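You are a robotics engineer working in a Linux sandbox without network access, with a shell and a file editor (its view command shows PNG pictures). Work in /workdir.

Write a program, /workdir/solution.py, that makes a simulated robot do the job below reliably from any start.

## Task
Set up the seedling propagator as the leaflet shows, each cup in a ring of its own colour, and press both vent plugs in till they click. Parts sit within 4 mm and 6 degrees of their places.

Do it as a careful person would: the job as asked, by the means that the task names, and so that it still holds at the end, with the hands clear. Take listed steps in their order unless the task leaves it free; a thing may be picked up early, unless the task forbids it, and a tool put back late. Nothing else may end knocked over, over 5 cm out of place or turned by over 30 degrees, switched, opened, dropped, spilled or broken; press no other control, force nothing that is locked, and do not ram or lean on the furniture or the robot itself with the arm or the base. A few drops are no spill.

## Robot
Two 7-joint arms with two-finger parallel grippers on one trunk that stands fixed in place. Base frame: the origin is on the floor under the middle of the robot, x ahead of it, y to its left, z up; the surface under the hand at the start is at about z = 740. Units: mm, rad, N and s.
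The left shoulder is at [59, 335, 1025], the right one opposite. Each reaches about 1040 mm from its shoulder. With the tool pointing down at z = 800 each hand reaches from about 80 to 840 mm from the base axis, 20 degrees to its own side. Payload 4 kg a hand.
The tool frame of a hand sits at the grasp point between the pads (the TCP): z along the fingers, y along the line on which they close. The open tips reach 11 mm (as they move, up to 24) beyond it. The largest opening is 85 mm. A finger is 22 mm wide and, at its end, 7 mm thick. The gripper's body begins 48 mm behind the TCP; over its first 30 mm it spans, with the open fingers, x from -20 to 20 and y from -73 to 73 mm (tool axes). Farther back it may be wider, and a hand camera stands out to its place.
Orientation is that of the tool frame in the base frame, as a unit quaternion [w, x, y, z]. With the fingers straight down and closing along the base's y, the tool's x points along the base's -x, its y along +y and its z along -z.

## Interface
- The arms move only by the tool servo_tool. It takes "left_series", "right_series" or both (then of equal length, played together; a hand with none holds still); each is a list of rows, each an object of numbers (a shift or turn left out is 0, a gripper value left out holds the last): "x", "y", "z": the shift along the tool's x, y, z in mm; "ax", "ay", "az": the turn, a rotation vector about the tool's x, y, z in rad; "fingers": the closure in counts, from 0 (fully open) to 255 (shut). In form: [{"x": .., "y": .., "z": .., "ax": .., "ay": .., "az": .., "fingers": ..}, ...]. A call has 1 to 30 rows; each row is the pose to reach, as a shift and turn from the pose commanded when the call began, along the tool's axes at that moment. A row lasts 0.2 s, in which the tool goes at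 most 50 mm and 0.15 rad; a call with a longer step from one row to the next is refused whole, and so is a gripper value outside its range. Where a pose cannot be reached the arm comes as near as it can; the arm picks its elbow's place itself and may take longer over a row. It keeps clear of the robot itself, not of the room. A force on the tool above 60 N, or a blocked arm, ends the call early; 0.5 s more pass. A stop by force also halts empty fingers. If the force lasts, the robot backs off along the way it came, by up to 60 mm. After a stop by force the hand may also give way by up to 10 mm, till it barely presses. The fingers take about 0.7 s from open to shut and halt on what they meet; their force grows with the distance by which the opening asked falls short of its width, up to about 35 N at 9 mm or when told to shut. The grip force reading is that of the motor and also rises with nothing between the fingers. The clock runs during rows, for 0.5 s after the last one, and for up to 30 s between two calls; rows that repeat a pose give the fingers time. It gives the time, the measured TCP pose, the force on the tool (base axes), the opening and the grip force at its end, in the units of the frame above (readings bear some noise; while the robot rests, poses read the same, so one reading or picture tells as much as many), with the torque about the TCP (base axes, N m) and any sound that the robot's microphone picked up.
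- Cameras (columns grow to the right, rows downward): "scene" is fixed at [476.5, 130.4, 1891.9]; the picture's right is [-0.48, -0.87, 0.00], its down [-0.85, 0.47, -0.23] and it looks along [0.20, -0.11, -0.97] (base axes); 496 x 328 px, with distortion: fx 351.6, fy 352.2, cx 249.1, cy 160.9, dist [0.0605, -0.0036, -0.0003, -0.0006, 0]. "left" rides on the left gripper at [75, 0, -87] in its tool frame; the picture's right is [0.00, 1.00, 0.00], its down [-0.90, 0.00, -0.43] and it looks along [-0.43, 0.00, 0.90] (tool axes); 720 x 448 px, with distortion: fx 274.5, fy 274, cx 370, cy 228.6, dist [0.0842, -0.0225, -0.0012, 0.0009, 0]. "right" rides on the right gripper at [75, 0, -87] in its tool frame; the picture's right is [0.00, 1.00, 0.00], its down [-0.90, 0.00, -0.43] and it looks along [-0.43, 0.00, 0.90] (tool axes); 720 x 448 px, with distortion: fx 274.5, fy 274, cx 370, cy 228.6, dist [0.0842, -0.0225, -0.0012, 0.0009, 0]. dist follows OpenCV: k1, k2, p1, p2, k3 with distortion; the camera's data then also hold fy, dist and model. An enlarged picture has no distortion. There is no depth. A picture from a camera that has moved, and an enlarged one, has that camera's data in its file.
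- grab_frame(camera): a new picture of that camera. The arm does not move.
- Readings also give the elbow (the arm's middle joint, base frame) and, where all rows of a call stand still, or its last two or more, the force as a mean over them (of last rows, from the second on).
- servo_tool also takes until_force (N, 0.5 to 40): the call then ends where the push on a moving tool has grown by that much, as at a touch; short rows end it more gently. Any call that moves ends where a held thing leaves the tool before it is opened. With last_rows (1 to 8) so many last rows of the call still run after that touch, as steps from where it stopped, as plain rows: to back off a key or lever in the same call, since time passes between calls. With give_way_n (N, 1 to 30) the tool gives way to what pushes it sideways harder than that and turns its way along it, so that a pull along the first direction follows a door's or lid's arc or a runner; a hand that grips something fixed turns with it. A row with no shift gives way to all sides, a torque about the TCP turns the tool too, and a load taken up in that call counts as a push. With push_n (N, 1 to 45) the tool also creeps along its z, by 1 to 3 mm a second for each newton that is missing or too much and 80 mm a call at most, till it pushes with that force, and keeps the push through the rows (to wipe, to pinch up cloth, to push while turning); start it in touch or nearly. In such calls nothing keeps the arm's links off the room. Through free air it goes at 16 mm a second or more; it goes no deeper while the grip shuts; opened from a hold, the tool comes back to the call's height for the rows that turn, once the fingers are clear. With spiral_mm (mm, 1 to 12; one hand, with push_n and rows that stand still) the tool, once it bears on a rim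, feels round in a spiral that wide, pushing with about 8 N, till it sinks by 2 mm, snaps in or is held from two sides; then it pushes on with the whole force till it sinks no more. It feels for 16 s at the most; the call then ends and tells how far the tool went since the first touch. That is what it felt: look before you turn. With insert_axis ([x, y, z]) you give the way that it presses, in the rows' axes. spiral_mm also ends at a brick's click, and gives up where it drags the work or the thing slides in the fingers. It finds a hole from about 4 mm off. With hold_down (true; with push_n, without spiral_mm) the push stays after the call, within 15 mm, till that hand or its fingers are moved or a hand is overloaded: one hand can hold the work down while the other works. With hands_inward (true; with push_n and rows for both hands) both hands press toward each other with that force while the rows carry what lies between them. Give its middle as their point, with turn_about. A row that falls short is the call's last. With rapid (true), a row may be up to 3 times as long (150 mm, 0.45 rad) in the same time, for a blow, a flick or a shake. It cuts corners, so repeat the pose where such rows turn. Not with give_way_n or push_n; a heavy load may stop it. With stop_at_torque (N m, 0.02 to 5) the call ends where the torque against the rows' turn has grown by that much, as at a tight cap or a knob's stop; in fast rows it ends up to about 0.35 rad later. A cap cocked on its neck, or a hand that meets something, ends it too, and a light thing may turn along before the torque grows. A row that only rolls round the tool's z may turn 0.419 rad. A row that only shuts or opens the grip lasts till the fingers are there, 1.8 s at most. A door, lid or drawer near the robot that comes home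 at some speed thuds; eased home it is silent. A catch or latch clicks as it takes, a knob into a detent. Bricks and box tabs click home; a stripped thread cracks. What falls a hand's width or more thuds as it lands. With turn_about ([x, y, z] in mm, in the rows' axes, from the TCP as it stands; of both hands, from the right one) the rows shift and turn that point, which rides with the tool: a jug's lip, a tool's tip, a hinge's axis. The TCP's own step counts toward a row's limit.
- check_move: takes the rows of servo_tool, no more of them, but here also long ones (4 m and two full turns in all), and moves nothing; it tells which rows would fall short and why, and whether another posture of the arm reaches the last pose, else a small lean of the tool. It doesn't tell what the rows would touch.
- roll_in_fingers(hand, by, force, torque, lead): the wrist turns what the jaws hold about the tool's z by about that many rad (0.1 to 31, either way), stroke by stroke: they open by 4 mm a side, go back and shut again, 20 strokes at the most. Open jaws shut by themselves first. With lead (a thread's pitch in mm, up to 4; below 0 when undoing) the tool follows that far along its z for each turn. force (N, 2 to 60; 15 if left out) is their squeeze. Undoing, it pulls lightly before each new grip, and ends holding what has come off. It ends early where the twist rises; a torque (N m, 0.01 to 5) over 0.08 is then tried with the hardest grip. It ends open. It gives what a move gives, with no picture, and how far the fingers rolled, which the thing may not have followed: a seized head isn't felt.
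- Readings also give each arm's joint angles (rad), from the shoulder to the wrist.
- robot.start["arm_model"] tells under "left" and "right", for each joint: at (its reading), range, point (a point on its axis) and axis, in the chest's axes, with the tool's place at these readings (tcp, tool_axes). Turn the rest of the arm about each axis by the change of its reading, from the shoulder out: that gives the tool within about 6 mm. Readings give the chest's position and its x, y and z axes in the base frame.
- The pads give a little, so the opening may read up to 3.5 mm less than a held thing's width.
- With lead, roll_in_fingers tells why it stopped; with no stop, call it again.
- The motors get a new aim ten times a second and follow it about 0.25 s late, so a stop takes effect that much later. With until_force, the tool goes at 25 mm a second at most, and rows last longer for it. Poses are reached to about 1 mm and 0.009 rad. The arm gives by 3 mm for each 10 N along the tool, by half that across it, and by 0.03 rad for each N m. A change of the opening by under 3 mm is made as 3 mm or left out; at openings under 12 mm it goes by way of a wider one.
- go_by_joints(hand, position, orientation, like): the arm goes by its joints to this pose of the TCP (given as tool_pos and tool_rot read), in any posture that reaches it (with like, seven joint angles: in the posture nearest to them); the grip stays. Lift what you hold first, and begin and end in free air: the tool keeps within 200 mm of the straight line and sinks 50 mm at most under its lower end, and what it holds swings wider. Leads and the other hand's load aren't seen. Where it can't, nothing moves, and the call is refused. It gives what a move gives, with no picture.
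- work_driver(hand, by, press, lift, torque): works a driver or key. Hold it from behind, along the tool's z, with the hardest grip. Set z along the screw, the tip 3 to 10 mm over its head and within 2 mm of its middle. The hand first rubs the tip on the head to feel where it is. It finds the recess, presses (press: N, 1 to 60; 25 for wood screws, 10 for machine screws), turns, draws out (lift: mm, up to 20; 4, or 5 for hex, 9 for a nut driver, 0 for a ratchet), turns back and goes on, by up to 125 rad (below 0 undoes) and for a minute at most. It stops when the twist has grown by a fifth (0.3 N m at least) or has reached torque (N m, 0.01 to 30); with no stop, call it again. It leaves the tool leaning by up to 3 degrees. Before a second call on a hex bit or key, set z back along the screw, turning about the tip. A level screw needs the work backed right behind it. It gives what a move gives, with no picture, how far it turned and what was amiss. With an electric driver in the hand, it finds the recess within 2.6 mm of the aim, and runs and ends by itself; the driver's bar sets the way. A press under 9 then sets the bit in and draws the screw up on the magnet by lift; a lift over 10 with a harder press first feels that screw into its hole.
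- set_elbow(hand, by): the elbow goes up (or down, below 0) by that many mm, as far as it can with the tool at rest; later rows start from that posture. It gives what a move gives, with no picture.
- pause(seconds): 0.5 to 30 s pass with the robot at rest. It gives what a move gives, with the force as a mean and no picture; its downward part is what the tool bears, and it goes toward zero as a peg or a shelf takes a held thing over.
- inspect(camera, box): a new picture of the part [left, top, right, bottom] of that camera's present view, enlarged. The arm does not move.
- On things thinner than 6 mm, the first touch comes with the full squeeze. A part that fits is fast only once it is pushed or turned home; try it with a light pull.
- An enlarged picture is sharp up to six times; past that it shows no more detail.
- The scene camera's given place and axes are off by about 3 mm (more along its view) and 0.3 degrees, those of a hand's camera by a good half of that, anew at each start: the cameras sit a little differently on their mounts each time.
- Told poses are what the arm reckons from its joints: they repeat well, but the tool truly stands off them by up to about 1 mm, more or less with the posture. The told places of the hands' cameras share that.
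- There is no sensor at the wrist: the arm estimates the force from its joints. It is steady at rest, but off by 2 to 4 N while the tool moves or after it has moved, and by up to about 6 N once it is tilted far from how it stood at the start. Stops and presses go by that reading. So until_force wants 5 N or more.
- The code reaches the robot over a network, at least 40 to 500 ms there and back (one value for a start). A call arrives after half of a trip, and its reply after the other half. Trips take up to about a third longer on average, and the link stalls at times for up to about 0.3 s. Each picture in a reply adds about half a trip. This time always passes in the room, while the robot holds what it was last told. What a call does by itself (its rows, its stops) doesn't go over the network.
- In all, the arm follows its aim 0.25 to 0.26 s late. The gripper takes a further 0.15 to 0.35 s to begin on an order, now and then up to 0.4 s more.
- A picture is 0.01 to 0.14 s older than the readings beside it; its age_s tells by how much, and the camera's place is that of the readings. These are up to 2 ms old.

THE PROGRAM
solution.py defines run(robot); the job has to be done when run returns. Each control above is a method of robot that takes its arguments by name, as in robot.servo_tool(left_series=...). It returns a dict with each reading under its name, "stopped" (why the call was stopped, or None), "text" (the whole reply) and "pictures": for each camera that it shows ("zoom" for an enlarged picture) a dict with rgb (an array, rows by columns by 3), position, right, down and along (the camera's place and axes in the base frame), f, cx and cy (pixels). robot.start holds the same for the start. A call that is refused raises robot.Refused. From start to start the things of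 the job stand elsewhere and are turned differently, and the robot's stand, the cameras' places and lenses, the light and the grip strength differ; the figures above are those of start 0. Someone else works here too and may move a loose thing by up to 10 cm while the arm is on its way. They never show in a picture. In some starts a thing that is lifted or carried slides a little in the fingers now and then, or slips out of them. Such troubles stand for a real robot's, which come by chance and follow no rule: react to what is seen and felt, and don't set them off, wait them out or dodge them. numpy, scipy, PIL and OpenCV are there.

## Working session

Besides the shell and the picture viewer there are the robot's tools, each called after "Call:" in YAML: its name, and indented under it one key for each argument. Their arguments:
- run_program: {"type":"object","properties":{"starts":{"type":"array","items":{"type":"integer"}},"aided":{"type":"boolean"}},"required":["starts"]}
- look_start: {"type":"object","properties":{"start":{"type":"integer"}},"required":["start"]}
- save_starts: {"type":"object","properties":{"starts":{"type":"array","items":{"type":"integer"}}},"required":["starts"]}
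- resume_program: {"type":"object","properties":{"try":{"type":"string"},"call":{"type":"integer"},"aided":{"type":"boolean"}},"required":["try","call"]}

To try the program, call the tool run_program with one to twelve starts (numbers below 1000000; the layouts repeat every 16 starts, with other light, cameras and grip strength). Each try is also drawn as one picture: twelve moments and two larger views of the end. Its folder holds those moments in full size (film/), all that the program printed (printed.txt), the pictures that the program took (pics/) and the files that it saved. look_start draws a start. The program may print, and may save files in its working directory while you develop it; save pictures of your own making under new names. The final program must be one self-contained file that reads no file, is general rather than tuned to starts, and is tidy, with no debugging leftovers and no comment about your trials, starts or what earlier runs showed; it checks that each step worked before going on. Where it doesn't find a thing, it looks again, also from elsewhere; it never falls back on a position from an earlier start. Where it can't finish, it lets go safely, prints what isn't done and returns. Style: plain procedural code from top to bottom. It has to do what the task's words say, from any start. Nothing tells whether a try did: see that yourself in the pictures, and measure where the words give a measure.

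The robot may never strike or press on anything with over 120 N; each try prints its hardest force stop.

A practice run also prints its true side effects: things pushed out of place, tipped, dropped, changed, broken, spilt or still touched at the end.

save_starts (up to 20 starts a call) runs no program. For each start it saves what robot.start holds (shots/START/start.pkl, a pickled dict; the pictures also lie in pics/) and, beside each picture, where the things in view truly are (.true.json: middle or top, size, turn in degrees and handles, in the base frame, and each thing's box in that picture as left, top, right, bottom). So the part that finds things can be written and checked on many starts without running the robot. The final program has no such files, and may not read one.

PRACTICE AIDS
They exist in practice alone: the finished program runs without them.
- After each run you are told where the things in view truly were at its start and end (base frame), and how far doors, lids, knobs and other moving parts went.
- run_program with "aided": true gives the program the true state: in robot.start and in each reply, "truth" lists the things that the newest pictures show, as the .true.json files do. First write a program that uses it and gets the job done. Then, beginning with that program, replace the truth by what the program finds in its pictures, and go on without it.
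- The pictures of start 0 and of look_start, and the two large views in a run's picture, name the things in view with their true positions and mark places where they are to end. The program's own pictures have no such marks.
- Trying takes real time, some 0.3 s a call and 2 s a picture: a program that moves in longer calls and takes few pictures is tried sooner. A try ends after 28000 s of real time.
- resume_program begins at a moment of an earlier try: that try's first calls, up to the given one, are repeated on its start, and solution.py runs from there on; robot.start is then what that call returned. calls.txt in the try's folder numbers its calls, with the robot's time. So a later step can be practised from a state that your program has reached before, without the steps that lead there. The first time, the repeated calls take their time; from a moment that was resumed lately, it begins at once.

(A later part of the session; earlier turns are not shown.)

```bash
cd /workdir; ls; cat build.sh; wc -l src/[a-f]_*.py src/z_dev.py; cat src/a_head.py src/b_vision.py
```

```text
__pycache__
aided.py
basefit.pkl
build.sh
cls.pkl
devlib.py
dump.py
final.py
layouts.py
lens.pkl
log.txt
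meas.py
mont.py
pics
plantest.py
prof
runs
shots
show.py
solution.py
src
src_bak_014
src_bak_021
src_bak_023
src_old
start0
worlds.pkl
#!/bin/bash
# usage: build.sh final|dev|survey
cd /workdir; cat src/[a-f]_*.py > final.py
case $1 in
 final) cp final.py solution.py;;
 dev) (cat final.py src/z_dev.py; echo "SURVEY_ONLY = False") > solution.py;;
 survey) (cat final.py src/z_dev.py; echo "SURVEY_ONLY = True") > solution.py;;
esac
python3 -m py_compile solution.py && wc -l final.py; python3 -m pyflakes final.py 2>/dev/null
  163 src/a_head.py
  241 src/b_vision.py
  133 src/c_world.py
  181 src/d_motion.py
  143 src/e_plan.py
  332 src/f_job.py
   98 src/z_dev.py
 1291 total
"""Sets up the seedling propagator: legs, deck, cups, dome and vent plugs, in the leaflet's order.

A pose of a thing is [x, y, yaw in degrees, height of its underside above the table].
That of a fallen part lies under the spot where it is gripped, with the yaw toward its top.
A station of a hand is [x, y, z, az, tilt]: its TCP, the heading of its camera side and its lean from the vertical.
"""
from functools import lru_cache
from itertools import islice, product

import cv2
import numpy as np
from scipy.spatial.transform import Rotation

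TABLE = 740.0
SIDE = {'left': 1, 'right': -1}
WRIST = 309.5
REACH = 718.0

SOCKETS = [(-99, 62.5), (99, 62.5), (-99, -62.5), (99, -62.5)]
RINGS = [(0, 42), (-66, 42), (66, 42), (0, -42), (-66, -42), (66, -42)]
VENTS = [(-75, 0), (75, 0)]

# The leaflet's steps: for each part its carrier, its places on that, and its height above the base's underside.
STEPS = {'leg': ('base', SOCKETS, 4), 'deck': ('base', [(0, 0)], 38), 'cup': ('deck', RINGS, 9),
         'dome': ('base', [(0, 0)], 18), 'plug': ('dome', VENTS, 125)}
ROUND = ('leg', 'cup', 'plug')
BIG = ('deck', 'dome')
FALLEN = {'fallen leg': 'leg', 'fallen cup': 'cup'}

# Things as upright blocks: middle (u, v), half sizes, rounding, top. The table's block is the wall at its right end.
SHAPES = {
    'table': [(705, 0, 100, 2000, 0, 2000)],
    'leaflet': [(0, v + 100, 210, 100, 0, 1.7 * (v + 20)) for v in range(0, 141, 20)],
    'base': [(0, 0, 130, 95, 0, 4), *[(u, v, 0, 0, 13, 11) for u, v in SOCKETS],
             *[(0, side * (95 - half), 130, half, 0, top) for side in (-1, 1) for half, top in ((1.5, 30), (5, 18))],
             *[(side * (130 - half), 0, half, 95, 0, top) for side in (-1, 1) for half, top in ((1.5, 30), (5, 18))]],
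    'deck': [(0, 0, 110, 75, 0, 4), (0, 0, 25, 3, 0, 32)],
    'dome': [(0, 0, 125, 90, 0, 105), (0, 0, 30, 6, 0, 131)],
    'leg': [(0, 0, 0, 0, 11, 33), (0, 0, 0, 0, 3, 45)],
    'cup': [(0, 0, 0, 0, 22.5, 50), (0, 0, 0, 0, 18, 85)],
    'plug': [(0, 0, 0, 0, 13, 19)],
    'fallen leg': [(0, 0, 24, 11, 0, 28)],
    'fallen cup': [(0, 0, 44, 22.5, 0, 52)],
}

S = {}


class Mishap(Exception):
    """A step didn't work."""


# ---------------------------------------------------------------- geometry

def unit(az):
    return np.array([np.cos(np.radians(az)), np.sin(np.radians(az)), 0.0])


def up(h):
    return np.array([0.0, 0.0, h])


def wrap(angle, period=360.0):
    return (angle + period / 2) % period - period / 2


def apart(a, b):
    return float(np.hypot(a[0] - b[0], a[1] - b[1]))


def place(pose, uv=(0, 0), h=0.0):
    """The points at uv in a thing's own axes, h above its underside."""
    return np.r_[pose[:2], TABLE + pose[3] + h] + np.asarray(uv, float) @ [unit(pose[2]), unit(pose[2] + 90)]


def within(pose, points, half_u, half_v):
    """Whether all the points lie in a rectangle round a pose."""
    uv = (points[..., :2] - pose[:2]) @ np.c_[unit(pose[2]), unit(pose[2] + 90)][:2]
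    return bool((np.abs(uv) <= (half_u, half_v)).all())


def circle(radius, n, centre=(0, 0)):
    a = np.linspace(0, 2 * np.pi, n, endpoint=False)
    return np.c_[np.cos(a), np.sin(a)] * radius + centre


def patch(us, vs):
    return np.array([(u, v) for u in us for v in vs], float)


def frame(half_u, half_v, gap=8.0, corner=0.0):
    """Points along a rectangle's sides."""
    us = np.linspace(corner - half_u, half_u - corner, int(2 * half_u / gap) + 1)
    vs = np.linspace(corner - half_v, half_v - corner, int(2 * half_v / gap) + 1)
    return np.vstack([patch(us, (-half_v, half_v)), patch((-half_u, half_u), vs)])


@lru_cache(maxsize=None)
def underside(kind):
    _, _, half_u, half_v, radius, _ = SHAPES[kind][0]
    return circle(radius, 8) if radius else patch(np.linspace(-half_u, half_u, 11), np.linspace(-half_v, half_v, 9))


def height(kind):
    return SHAPES[kind][-1][5]


def axes(station):
    (ca, ct), (sa, st) = np.cos(np.radians(station[3:])), np.sin(np.radians(station[3:]))
    return np.array([[ca * ct, sa, ca * st], [sa * ct, -ca, sa * st], [st, 0, -ct]])


def holding(pose, az, tilt, middle):
    """The station at which a point of the tool frame is at a pose."""
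    station = np.array([0.0, 0.0, 0.0, az, tilt])
    station[:3] = place(pose) - axes(station) @ middle
    return station


def shifted(station, rise=0.0, back=0.0):
    return station + np.r_[up(rise) - back * unit(station[3]), 0, 0]


def wrist(station):
    return station[:3] - WRIST * axes(station)[:, 2]


def arm(hand, station):
    """The line from the shoulder to the wrist."""
    return wrist(station) - (59, 335 * SIDE[hand], 1025)


def tip(width):
    """How far the fingertips reach beyond the TCP at an opening."""
    return np.sqrt(57.5 ** 2 - (width / 2 - 5.7) ** 2) - 33.0


def finger_points(width):
    """The outline of the finger on the tool's +y side."""
    sections = ((0, 11, 7), (9, 11, 9), (18, 11, 13), (28, 13, 18), (38, 14, 24), (50, 19, 32), (62, 20, 32))
    return np.array([(x, width / 2 + y, tip(width) - back) for back, half, thick in sections
                     for x in (-half, 0, half) for y in np.linspace(0, thick, 2 if thick < 15 else 3)])


@lru_cache(maxsize=None)
def tool_points(width):
    """The outline of fingers, gripper body, wrist and camera in the tool frame."""
    finger = finger_points(width)
    body = [(x, y, z) for z in (-55, -68) for x in (-20, 20) for y in np.linspace(-1, 1, 11) * max(width / 2 + 31, 58)]
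    neck = [(x * (40 if z > -130 else 48), y * (64 if z > -90 else 48), z)
            for z in range(-78, -311, -16) for x, y in circle(1, 20)]
    camera = [(x, y, z) for x in (55, 75, 100) for y in (-22, 0, 22) for z in (-80, -125)]
    return np.vstack([finger, finger * [1, -1, 1], body, neck, camera])


def gaps(points, solid):
    """How far points stay from each of the blocks."""
    c, s = np.cos(np.radians(solid[:, 2])), np.sin(np.radians(solid[:, 2]))
    dx, dy = points[:, :1] - solid[:, 0], points[:, 1:2] - solid[:, 1]
    du = np.maximum(np.abs(dx * c + dy * s) - solid[:, 3], 0)
    dv = np.maximum(np.abs(dy * c - dx * s) - solid[:, 4], 0)
    side = np.maximum(np.sqrt(du * du + dv * dv) - solid[:, 5], 0)
    return np.sqrt((side ** 2 + np.maximum(points[:, 2:] - solid[:, 6], 0) ** 2).min(0))

# ---------------------------------------------------------------- seeing

RED, GREEN, BLUE = np.eye(3)
ANY = np.zeros(3)


def round_edge(radius, top, low, rises, centre=(0, 0)):
    """A circular edge; a radius below 0 is a hole. The colour `rises` grows on leaving the material."""
    out = circle(1, int(np.clip(3 * abs(radius), 12, 48)))
    return [(*(centre + abs(radius) * n), *(np.sign(radius) * n), top, low, *rises) for n in out]


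def straight_edges(half_u, half_v, top, low, rises, gap, corner):
    return [(u, v, np.trunc(u / half_u), np.trunc(v / half_v), top, low, *rises)
            for u, v in frame(half_u, half_v, gap, corner)]


def vent_edges(centre):
    return round_edge(13.5, 110.5, 105, RED, centre) + round_edge(-8.2, 109.5, 105, RED, centre)


# Edges for exact fits: place, outward normal, height of the wall's top and foot, colour step.
EDGES = {kind: np.array(rows, float) for kind, rows in {
    'base': straight_edges(130, 95, 29.5, 0.5, RED, 4, 10),
    'deck': [row for uv in RINGS for row in round_edge(27.7, 6, 4.5, -RED, uv) + round_edge(-23, 6, 4.5, -RED, uv)],
    'dome': vent_edges(VENTS[0]) + vent_edges(VENTS[1]) + straight_edges(30, 6, 130, 105, RED, 2, 3),
    'vent': vent_edges((0, 0)),
    'plug': round_edge(7, 19, 19, -BLUE) + round_edge(13, 16.5, 5, BLUE),
    'cup': round_edge(-20.3, 47.5, 44, -RED) + round_edge(22.5, 47.5, 33, ANY),
    'leg': round_edge(11, 5.5, 0.5, 4 * (GREEN - BLUE)) + round_edge(7.4, 33, 6, ANY) + 3 * round_edge(2.3, 45, 45, -GREEN),
    'socket': round_edge(-10.9, 11, 5, 2 * GREEN) + round_edge(12.9, 11, 6, 4 * RED),
}.items()}


def flanks(profile, share, margin=0.0):
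    """Points on both sides of a lying part's axis, from its radius at places along it."""
    return np.array([(u, side * (share * radius + margin)) for u, radius in profile for side in (-1, 1)])


CUP_PROFILE = [(-37, 15), (-31, 16), (-25, 17), (-19, 18), (-13, 19.5), (-4, 22.5), (2, 22.5)]
LEG_PROFILE = [(-22, 11), (-20, 11), (-12, 7.4), (-5, 7.4), (1, 7.4), (6, 7.4), (15, 2.5), (18, 2.5)]

# Patterns for searching: colour class, whether it is wanted there, height, places.
PATTERNS = {
    'table': [('lit', True, 0, frame(588, 338, 12)), ('lit', False, 0, frame(612, 362, 12))],
    'base': [('green', True, 27, frame(127, 92)), ('green', False, 15, frame(146, 111))],
    'deck': [('dark', True, 4, np.vstack([frame(105, 72.5, 8, 20), patch((-95, -80, -65, -50, 50, 65, 80, 95), (-8, 8))])),
             ('dark', False, 5, np.vstack([circle(25.3, 16, uv) for uv in RINGS]))],
    'dome': [('green', True, 109, np.vstack([circle(11, 12, uv) for uv in VENTS])),
             ('green', True, 126, patch(range(-25, 26, 5), (-2.5, 0, 2.5))),
             ('green', False, 108, np.vstack([circle(r, 12, uv) for uv in VENTS for r in (3, 21)]))],
    'leaflet': [('grey', True, 8, patch(range(-205, 206, 10), (5,))), ('grey', True, 70, patch(range(-205, 206, 10), (41,))),
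                ('table', True, 0, patch(range(-205, 206, 10), (-10,))), ('table', True, 0, patch((-228, -220, 220, 228), (0, 5)))],
    'cup': [('plant', True, 45, np.vstack([circle(r, 16) for r in (6, 12, 17)])), ('plant', False, 46, circle(25, 32))],
    'plug': [('orange', True, 18, circle(10.3, 16)), ('orange', False, 19, circle(2.5, 4)), ('orange', False, 12, circle(21, 16))],
    'leg': [('metal', True, 4, circle(8.5, 16)), ('metal', True, 25, circle(3.5, 6)),
            ('ground', True, 2, np.vstack([circle(r, 24) for r in (15, 21)]))],
    'fallen cup': [('pot', True, 20, np.vstack([flanks(CUP_PROFILE, share) for share in (0.3, 0.83)])),
                   ('pot', False, 20, np.vstack([flanks(CUP_PROFILE, 1, 4.5), patch((-47, 13), (-12, -4, 4, 12))])),
                   ('plant', True, 28, patch(range(10, 26, 3), (-2.5, 0, 2.5)))],
    'fallen leg': [('metal', True, 9, np.vstack([flanks(LEG_PROFILE, share) for share in (0.2, 0.75)])),
                   ('ground', True, 8, np.vstack([flanks(LEG_PROFILE, 1, 4), patch((-30,), (-7, 0, 7)), [(27, 0)]]))],
}
CLEAR_MATCH = 0.2
CELL = 2.5
GRID_X, GRID_Y = np.arange(400, 1300, CELL), np.arange(-850, 850, CELL)


def ramp(value, zero, one):
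    return np.clip((value - zero) / (one - zero), 0, 1)


def pixels(pic, points):
    """Where points of the base frame fall in a picture; those out of its view fall far outside."""
    ray = (points - pic['position']) @ np.c_[pic['right'], pic['down'], pic['along']]
    depth = np.maximum(ray[..., 2], 1.0)
    x, y = ray[..., 0] / depth, ray[..., 1] / depth
    k1, k2, p1, p2, k3 = pic.get('dist', np.zeros(5))
    r2 = np.minimum(x * x + y * y, 2.5)
    gain = 1 + r2 * (k1 + r2 * (k2 + r2 * k3))
    x, y = x * gain + 2 * p1 * x * y + p2 * (r2 + 2 * x * x), y * gain + p1 * (r2 + 2 * y * y) + 2 * p2 * x * y
    uv = np.stack([pic['cx'] + pic['f'] * x, pic['cy'] + pic.get('fy', pic['f']) * y], -1)
    return np.clip(uv, -2000, 3000).astype(np.float32)


def sample(image, uv):
    return cv2.remap(image, uv, None, cv2.INTER_LINEAR)


def log_colours(pic):
    """Red and blue against green, and brightness, as logarithms."""
    r, g, b = np.log(cv2.GaussianBlur(pic['rgb'].astype(np.float32), (0, 0), 0.8) + 6).transpose(2, 0, 1)
    return np.dstack([r - g, b - g, g])


def table_tint(pics):
    """The commonest colour in front of the robot is the table's; it serves as each camera's white balance."""
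    points = np.stack(np.meshgrid(np.arange(560, 1000, 4), np.arange(-500, 500, 4), [TABLE]), -1)[:, :, 0]
    seen = np.vstack([sample(log_colours(pic), pixels(pic, points)).reshape(-1, 3) for pic in pics])
    seen = seen[seen[:, 2] > 0]
    seen = seen[seen[:, 2] > np.percentile(seen[:, 2], 35), :2]
    tint = np.median(seen, 0)
    for radius in (0.1, 0.06, 0.04, 0.03, 0.03):
        tint = np.median(seen[np.linalg.norm(seen - tint, axis=1) < radius], 0)
    return tint


def hide(pic, points):
    """Leaves what lies behind a solid with these corners out of account."""
    cv2.fillConvexPoly(pic['free'], cv2.convexHull(pixels(pic, points).round().astype(np.int32)), 0)


def develop(pic, p, R, width, tint):
    """Adds to a hand camera's picture what the fingers leave free, its levelled colours and its colour classes."""
    pic['free'] = np.pad(np.ones(np.subtract(pic['rgb'].shape[:2], 2), np.float32), 1)
    finger = finger_points(width)
    finger = (finger - [0, width / 2, 0]) * [1, 0.7, 1] + [0, width / 2, 0]
    knuckle = np.vstack([finger[finger[:, 2] < tip(width) - 30], [(x, y, -58) for x in (-20, 20) for y in (8, 60)]])
    body = np.array([(x, y, z) for x in (-20, 20) for y in (-60, 60) for z in (-48, -60)])
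    for part in (finger[finger[:, 2] > tip(width) - 40], knuckle, body):
        for mirror in ([1, 1, 1], [1, -1, 1]):
            hide(pic, p + part * mirror @ R.T)
    a, b, light = (log_colours(pic) - np.r_[tint, 0].astype(np.float32)).transpose(2, 0, 1)
    plain = ramp(np.hypot(a, b), 0.07, 0.03)
    level = np.percentile(light[(plain > 0.5) | (light > np.percentile(light, 99))], 65)
    light = light - level
    green = ramp(a, -0.08, -0.25) * ramp(b - 0.6 * a, -0.3, -0.1)
    table = plain * ramp(light, -1.0, -0.7)
    grey = ramp(b, 0.015, 0.06) * ramp(abs(a + 0.04), 0.14, 0.08) * ramp(light, -1.1, -0.8)
    pic.update(
        free=cv2.erode(pic['free'], np.ones((5, 5))), green=green, table=table, grey=grey, ground=np.maximum(table, green),
        levelled=cv2.GaussianBlur(pic['rgb'].astype(np.float32), (0, 0), 0.7) / np.exp(level + np.r_[tint[0], 0, tint[1]]).astype(np.float32),
        lit=table * ramp(light, -0.48, -0.29),
        metal=grey * ramp(light, 0.2, 0.08),
        dark=ramp(light, -0.45, -0.8) * ramp(np.hypot(a, b - 0.05), 0.35, 0.2),
        pot=np.maximum(np.maximum(grey, ramp(a, 0.08, 0.2)), ramp(b, -0.45, -0.7) * ramp(a, -0.1, 0.0)),
        plant=ramp(0.6 * np.minimum(a, 0) - b, 0.1, 0.26) * ramp(a, 0.11, 0.05),
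        orange=ramp(a, 0.12, 0.3) * ramp(-b - 0.25 * a, 0.0, 0.06))
    return pic


def plan_view(pics, colour, h, xs, ys):
    """A colour class as seen from above on the level at a height: its weighted sum over the pictures, and the weight."""
    points = np.stack(np.meshgrid(xs, ys, [TABLE + h], indexing='ij'), -1)[:, :, 0]
    total, weight = np.zeros((2, len(xs), len(ys)), np.float32)
    for pic in pics:
        uv, ray = pixels(pic, points), points - pic['position']
        steep = ray[..., 2] ** 2 / (ray ** 2).sum(-1)
        w = sample(pic['free'], uv) * steep * (steep > 0.2)
        total += w * sample(pic[colour], uv)
        weight += w
    return total / np.maximum(weight, 1e-3) * (weight > 0), (weight > 0).astype(np.float32)


def find(pics, kind, level=0.0, near=None, span=30.0, yaws=(0,), most=1):
    """The best matches of a thing's pattern as (score, pose), anywhere or within a span of a place."""
    size = max(np.linalg.norm(layer[3], axis=1).max() for layer in PATTERNS[kind])
    xs, ys = GRID_X, GRID_Y
    if near is not None:
        xs, ys = (c + CELL * np.arange(-int((span + size) / CELL) - 2, int((span + size) / CELL) + 3) for c in near[:2])
    views = [plan_view(pics, colour, level + h, xs, ys) for colour, _, h, _ in PATTERNS[kind]]
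    best, best_yaw = np.zeros((2, len(xs), len(ys)), np.float32)
    for yaw in yaws:
        score = np.ones_like(best)
        for (_, wanted, _, places), (share, seen) in zip(PATTERNS[kind], views):
            cells = np.round(places @ np.array([unit(yaw)[:2], unit(yaw + 90)[:2]]) / CELL).astype(int)
            half = np.abs(cells).max()
            kernel = np.zeros((2 * half + 1,) * 2, np.float32)
            np.add.at(kernel, tuple((cells + half).T), 1 / len(cells))
            hits, visible = (cv2.filter2D(m, -1, kernel, borderType=cv2.BORDER_CONSTANT) for m in (share, seen))
            score *= np.clip((hits if wanted else visible - hits) / np.maximum(visible, 0.6), 0, 1)
        best_yaw[score > best] = yaw
        best = np.maximum(best, score)
    if near is not None:
        best *= np.hypot(xs[:, None] - near[0], ys - near[1]) <= span
    matches = []
    for _ in range(most):
        i, j = np.unravel_index(best.argmax(), best.shape)
        matches.append((float(best[i, j]), np.array([xs[i], ys[j], best_yaw[i, j], level])))
        best *= np.hypot(xs[:, None] - xs[i], ys - ys[j]) > 1.3 * size
    return matches


def edge_match(pic, kind, poses, blur):
    """For each pose, how clearly the picture shows the thing's edges there (0 to 1)."""
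    edges = EDGES[kind]
    turn = np.exp(1j * np.radians(poses[:, 2:3]))
    at = poses[:, :1] + 1j * poses[:, 1:2] + turn * (edges[:, 0] + 1j * edges[:, 1])
    out = turn * (edges[:, 2] + 1j * edges[:, 3])
    eye = pic['position']
    wall_seen = ((eye[0] + 1j * eye[1] - at) * out.conj()).real > 0
    z = TABLE + poses[:, 3:] + np.where(wall_seen, edges[:, 5], edges[:, 4])
    gap = max(1.3 * (eye[2] - z.mean()) / pic['f'], blur)
    inner, outer = (pixels(pic, np.dstack([q.real, q.imag, z])) for q in (at - gap * out, at + gap * out))
    step = sample(pic['levelled'], outer) - sample(pic['levelled'], inner)
    step = np.where(edges[:, 6:].any(1), np.maximum((step * edges[:, 6:]).sum(-1), 0), np.abs(step).mean(-1))
    visible = sample(pic['free'], inner) * sample(pic['free'], outer)
    return (step / (step + 0.15) * visible).sum(1) / max(visible.sum(1).max(), 0.25 * len(edges))


def fit(pic, kind, pose, span=4.0):
    """Refines a pose by the thing's edges; gives the match and the pose. Big things get some play in height, too."""
    size = np.abs(EDGES[kind][:, :2]).max()
    turns = np.degrees(1 / size) if size > 50 else 0.0
    best = pose
    for step, n in ((span / 6, 6), (0.6, 2), (0.4, 1), (0.4, 1), (0.2, 1), (0.2, 1), (0.1, 1), (0.1, 1)):
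        k = np.arange(-n, n + 1) * step
        tries = best + np.stack(np.meshgrid(k, k, k[::1 + (n > 2)] * turns if turns else [0.0],
                                            k * 2 if turns and n < 6 else [0.0]), -1).reshape(-1, 4)
        match = edge_match(pic, kind, tries, 0.7 * step) * (1 - 0.001 * (tries[:, 3] - pose[3]) ** 2)
        best = tries[match.argmax()]
    return float(match.max()), np.r_[best[:3], pose[3]]


def share(pics, colour, points):
    """How much of a colour class the pictures show at the points; NaN if these are mostly hidden."""
    uvs = [pixels(pic, points[None]) for pic in pics]
    seen = sum(sample(pic['free'], uv).sum() for pic, uv in zip(pics, uvs))
    shown = sum((sample(pic[colour], uv) * sample(pic['free'], uv)).sum() for pic, uv in zip(pics, uvs))
    return shown / seen if seen > 0.6 * len(points) else np.nan


def shows(pics, kind, pose):
    """False if the pictures clearly show no such thing at a pose."""
    colour, _, h, places = PATTERNS[kind][0]
    return not share(pics, colour, place(pose, places, h)) < 0.15


def colour_at(pics, pose, radius, h, centre=(0, 0)):
    """The colour of a cup's rim or of a ring; None if it is hidden."""
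    uvs = [pixels(pic, place(pose, circle(radius, 24, centre), h)[None]) for pic in pics]
    seen = np.vstack([sample(pic['levelled'], uv)[sample(pic['free'], uv) > 0.5] for pic, uv in zip(pics, uvs)])
    if len(seen) < 4:
        return None
    r, g, b = np.log(seen + 0.03).T
    return 'yellow' if np.median(b - g) < -0.26 else 'red' if np.median(r - g) > 0.04 else 'white'


def own_colour(pics, kind, pose):
    return colour_at(pics, pose, 21.7, 46.5) if kind == 'cup' else None
```

```bash
cd /workdir; cat src/c_world.py src/d_motion.py
```

```text
# ---------------------------------------------------------------- what stands where

def things(*kinds):
    return [thing for thing in S['things'] if thing['kind'] in kinds]


def the(kind):
    return things(kind)[0]


def fitted(kind):
    return [thing for thing in things(kind) if thing['slot'] is not None]


def open_slots(kind):
    taken = [thing['slot'] for thing in fitted(kind)]
    return [slot for slot in range(len(STEPS[kind][1])) if slot not in taken]


def slot_pose(kind, slot):
    _, places, level = STEPS[kind]
    base = the('base')['pose']
    return np.r_[place(base, places[slot])[:2], base[2], level]


def slot_colour(kind, slot):
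    return S['rings'][slot] if kind == 'cup' else None


def set_base(pose):
    """Notes where the base is, and with it all that has been fitted."""
    base = the('base')
    base['pose'] = np.r_[pose[:2], base['pose'][2] + wrap(pose[2] - base['pose'][2], 180), 0]
    for thing in S['things']:
        if thing['slot'] is not None:
            thing['pose'] = slot_pose(thing['kind'], thing['slot'])


def on_table(points):
    return within(the('table')['pose'], points, 595, 345)


def blocks_of(some):
    """Things as blocks: x, y, yaw, half sizes, rounding and top of each."""
    rows = [(*place(thing['pose'], (u, v))[:2], thing['pose'][2], *size, TABLE + thing['pose'][3] + top)
            for thing in some for u, v, *size, top in SHAPES[thing['kind']]]
    return np.array(rows, float).reshape(-1, 7)


def blocks(but=None):
    """All that a hand has to keep off."""
    return blocks_of(thing for thing in S['things'] if thing is not but)


def sightings(pics, part, near=None, span=None, but=None):
    """Parts of a kind, upright or fallen, that the pictures show where nothing else is known to be; the clearest first."""
    base, matches = the('base')['pose'], []
    levels = (0, STEPS[part][2]) if near is None or within(base, near, 150, 115) else (0,)
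    for kind, level in product([part] + [kind for kind in FALLEN if FALLEN[kind] == part], levels):
        yaws = (0,) if kind in ROUND else range(-180, 0, 3) if kind in BIG else range(0, 360, 6 if but else 15)
        where = (base, 150) if level and near is None else (near, span)
        matches += [(score, kind, pose) for score, pose in find(pics, kind, level, *where, yaws, most=12)
                    if score > 0.3 and within(base, pose, 130, 95) == (level > 0)]
    found = []
    for score, kind, pose in sorted(matches, key=lambda match: -match[0]):
        core = place(pose, 0.6 * underside(kind), 0.6 * height(kind))
        if on_table(pose) and gaps(core, np.vstack([blocks(but), blocks_of(found)])).min() > 0:
            found.append(dict(kind=kind, pose=pose, colour=own_colour(pics, kind, pose), slot=None, score=score))
    return found


def missing(pics):
    """The fitted parts that ought to be in plain view, and aren't there."""
    exposed = 'leg' if open_slots('deck') else 'cup' if open_slots('dome') else 'plug'
    return [thing for thing in fitted(exposed) if not shows(pics, exposed, thing['pose'])]


def take_stock(pics):
    """Lists anew all that isn't fitted yet."""
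    for kind in ('table', 'leaflet', 'base'):
        yaws = range(-180, 0, 3) if kind == 'base' else range(-130, -49, 2)
        poses = [pose for score, pose in find(pics, kind, yaws=yaws, most=10)
                 if score > 0.3 and (kind == 'table' or on_table(place(pose, (0, 150 if kind == 'leaflet' else 0))))]
        if not things(kind):
            if not poses:
                raise Mishap('the %s was not found' % kind)
            S['things'].append(dict(kind=kind, pose=poses[0], slot=None))
        elif poses and kind == 'base':
            set_base(poses[0])
        elif poses:
            the(kind)['pose'] = poses[0]
    for thing in missing(pics):
        thing['slot'] = None
    S['things'] = things('table', 'leaflet', 'base') + [thing for part in STEPS for thing in fitted(part)]
    for part in BIG + ROUND:
        if open_slots(part):
            S['things'] += sightings(pics, part)[:len(open_slots(part))]


def stray_in(pic, near):
    """The kind of a part that the picture clearly shows where none is known to be."""
    for part in STEPS:
        for seen in sightings([pic], part, near, 200) if open_slots(part) else ():
            if seen['score'] > 0.7 and all(apart(seen['pose'], thing['pose']) > 20 for thing in things(part)):
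                return part
    return None


def locate(pic, kind, pose, span):
    """The exact pose of a thing that stands within a span of where it was; None if the picture doesn't show it."""
    yaws = (0,) if kind in ROUND else pose[2] + np.arange(-30, 31, 3)
    rough = find([pic], kind, pose[3], pose, span, yaws)[0][1]
    match, exact = max((fit(pic, kind, start, 6.0) for start in (pose, rough)), key=lambda result: result[0])
    return exact if match > CLEAR_MATCH else None


def lens_scale(pics):
    """By how much a camera's focal length is off: with the right one, its pictures agree on where the round parts are."""
    scales = np.arange(0.97, 1.03, 0.001)
    discord = 50 * abs(scales - 1)
    for thing in things(*ROUND):
        places = []
        for pic in pics:
            match, pose = fit(pic, thing['kind'], thing['pose'], 9.0)
            ray = place(pose, h=EDGES[thing['kind']][:, 4].mean()) - pic['position']
            rays = ray + np.outer(scales - 1, pic['along']) * (ray @ pic['along'])
            if match > 0.3:
                places.append(pic['position'] + rays * ray[2] / rays[:, 2:])
        if places:
            discord += np.linalg.norm(places - np.mean(places, 0), axis=-1).sum(0)
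    return scales[discord.argmin()]


# ---------------------------------------------------------------- moving

def tool(hand):
    """The measured place and axes of a hand."""
    w, x, y, z = S['now'][hand + '_tool_rot']
    return np.array(S['now'][hand + '_tool_pos']), Rotation.from_quat([x, y, z, w]).as_matrix()


def stance(hand):
    """The measured station of a hand."""
    p, R = tool(hand)
    return np.r_[p, np.degrees(np.arctan2([R[0, 1], R[2, 0]], [-R[1, 1], -R[2, 2]]))]


def opening(hand):
    return S['now'][hand + '_gripper_width']


def closure(width):
    return int(round(np.interp(width, [0, 8.8, 18.3, 35.3, 52.3, 68.5, 85], [255, 230, 200, 150, 100, 50, 0])))


def servo(hand, rows, **options):
    """Plays rows; gives why they were stopped, if they were."""
    S['now'] = S['robot'].servo_tool(**{hand + '_series': rows}, **options)
    S['heard'] += str(S['now'].get('heard') or '')
    return S['now']['stopped']


def row(p, R, to_p, to_R):
    """The row that leads from one place and set of axes to another."""
    step = np.r_[R.T @ (to_p - p), Rotation.from_matrix(R.T @ to_R).as_rotvec()]
    return dict(zip(('x', 'y', 'z', 'ax', 'ay', 'az'), step.tolist()))


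def fingers(hand, width):
    servo(hand, [dict(fingers=closure(width))])


def sweep(a, b, step):
    """The stations from a to b. The wrist goes straight, which keeps it within reach."""
    def stations(n):
        line = np.linspace(a, b, n + 1)
        line[:, :2] += (np.linspace(wrist(a), wrist(b), n + 1) - [wrist(station) for station in line])[:, :2]
        return line
    pace = np.linalg.norm(np.diff(stations(8)[:, :3], axis=0), axis=1).max()
    return list(stations(int(max(8 * pace / step, np.linalg.norm(b[3:] - a[3:]) / 7)) + 1)[1:])


def course(start, stations, step):
    """The stations, a step apart at most, of a way through some."""
    path = [start]
    for station in stations:
        path += sweep(path[-1], station, step)
    return path[1:]


def move(hand, *stations, width=None, step=35.0, **options):
    """Takes a hand through the stations. Only a move that feels its way may end short of them."""
    path = course(stance(hand), stations, step) + ([] if options else [stations[-1]])
    grip = {} if width is None else dict(fingers=closure(width))
    p, R = tool(hand)
    for first in range(0, len(path), 25):
        part = path[first:first + 25]
        stopped = servo(hand, [dict(row(p, R, station[:3], axes(station)), **grip) for station in part], **options)
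        p, R = part[-1][:3], axes(part[-1])
        if options and stopped:
            return
        if stopped or np.linalg.norm(tool(hand)[0] - p) > 15:
            raise Mishap('the %s hand did not get through: %s' % (hand, stopped or 'it fell short'))


def settle(hand, station):
    """Takes a hand to a station as exactly as it goes."""
    for _ in range(3):
        miss = stance(hand) - station
        if np.hypot(*miss[:2]) < 0.6 and abs(miss[2]) < 3 and np.abs(miss[3:]).max() < 0.3:
            break
        move(hand, station, step=20)


def feel_down(hand, station, step, force):
    """Lowers a hand to a station, or till it touches; gives how far above the station it is then."""
    move(hand, station, step=step, until_force=force)
    return stance(hand)[2] - station[2]


def clearance(stations, points, solid):
    return min(gaps(station[:3] + points @ axes(station).T, solid).min(initial=99) for station in stations)


def route(hand, a, b, points, solid):
    """A way from a to b for points of the tool frame, high enough to pass over any loose part: its clearance, its stations."""
    floor = max(a[2], b[2], TABLE + 105 - min((points @ axes(end).T)[:, 2].min() for end in (a, b)))
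    best = (-1.0, [])
    for rise, back in sorted(patch(range(0, 181, 30), (0, 70, 140, 210)), key=sum):
        via = [shifted(end, floor + rise - end[2], d) for end, d in ((a, 0), (a, back), (b, back), (b, 0))]
        path = course(via[0], via[1:], 25)
        if all(270 < np.linalg.norm(arm(hand, station)) < REACH + 8 for station in via + path):
            gap = clearance(path[1:], points, solid)
            if gap > best[0] + 1:
                best = (gap, (via if back else via[::3]) + [b])
            if gap > 24:
                break
    return best


def hand_outline(hand):
    """Points of a hand and of its load, in the tool frame."""
    points = tool_points(round(opening(hand)) if S['load'] else 85)[::3]
    return np.vstack([points, S['load']['outline']]) if S['load'] else points


def elbow_room(hand):
    return gaps(np.array([S['now'][hand + '_elbow']]), blocks_of(things('table'))).min(initial=999)


def travel(hand, station):
    """Takes a hand to a station round all that is known; an empty one opens. Near the wall it minds its elbow."""
    load = S['load']
    gap, stations = route(hand, stance(hand), station, hand_outline(hand), blocks(load and load['thing']))
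    if gap < 5:
        raise Mishap('there is no free way for the %s hand' % hand)
    path = course(stance(hand), stations, 32)
    while path:
        count = int(np.clip((elbow_room(hand) - 40) / 30, 3, 24))
        move(hand, *path[:count], width=None if load else 85)
        path = path[count:]
        if elbow_room(hand) < 165:
            S['now'] = S['robot'].set_elbow(hand=hand, by=40)


def parking(hand):
    return np.array([480.0, 390 * SIDE[hand], 1090, 0, 25])


def park(hand):
    if np.linalg.norm(stance(hand) - parking(hand)) > 20:
        travel(hand, parking(hand))


def make_room(hand):
    park('left' if hand == 'right' else 'right')


def unfold(hand):
    """Turns a hand's camera to the front, the way round that its last joint allows."""
    model = S['robot'].start['arm_model'][hand]
    way = float(np.sign(model['at'][6] * model['axis'][6][2]))
    servo(hand, [dict(az=0.14 * way), dict(az=0.28 * way)])
    spot = (480.0, 300 * SIDE[hand], 1020)
    move(hand, np.r_[spot, 150 * way, 0], np.r_[spot, 0, 0], parking(hand), width=85)


def shoot(hand):
    pic = S['robot'].grab_frame(camera=hand)['pictures'][hand]
    scale = S['lens'].get(hand, 1.0)
    return dict(pic, f=pic['f'] * scale, fy=pic.get('fy', pic['f']) * scale), *tool(hand), opening(hand)


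def look(hand):
    return develop(*shoot(hand), S['tint'][hand])


def survey():
    """Looks over the whole table with both hands, each time from other places."""
    dx, dy = circle(45, 5)[S['surveys'] % 5] if S['surveys'] else (0, 0)
    S['surveys'] += 1
    pics = {}
    for hand, side in SIDE.items():
        make_room(hand)
        shots = []
        for x, y, z, tilt in ((520, 350, 1020, 27), (740, 350, 1050, 42), (560, 60, 1020, 30)):
            travel(hand, np.array([x + dx, y * side - 40 + dy, z, 0, tilt]))
            shots.append(shoot(hand))
        S['tint'][hand] = table_tint([shot[0] for shot in shots])
        pics[hand] = [develop(*shot, S['tint'][hand]) for shot in shots]
    take_stock(pics['left'] + pics['right'])
    S['lens'] = S['lens'] or {hand: lens_scale(pics[hand]) for hand in SIDE}
```

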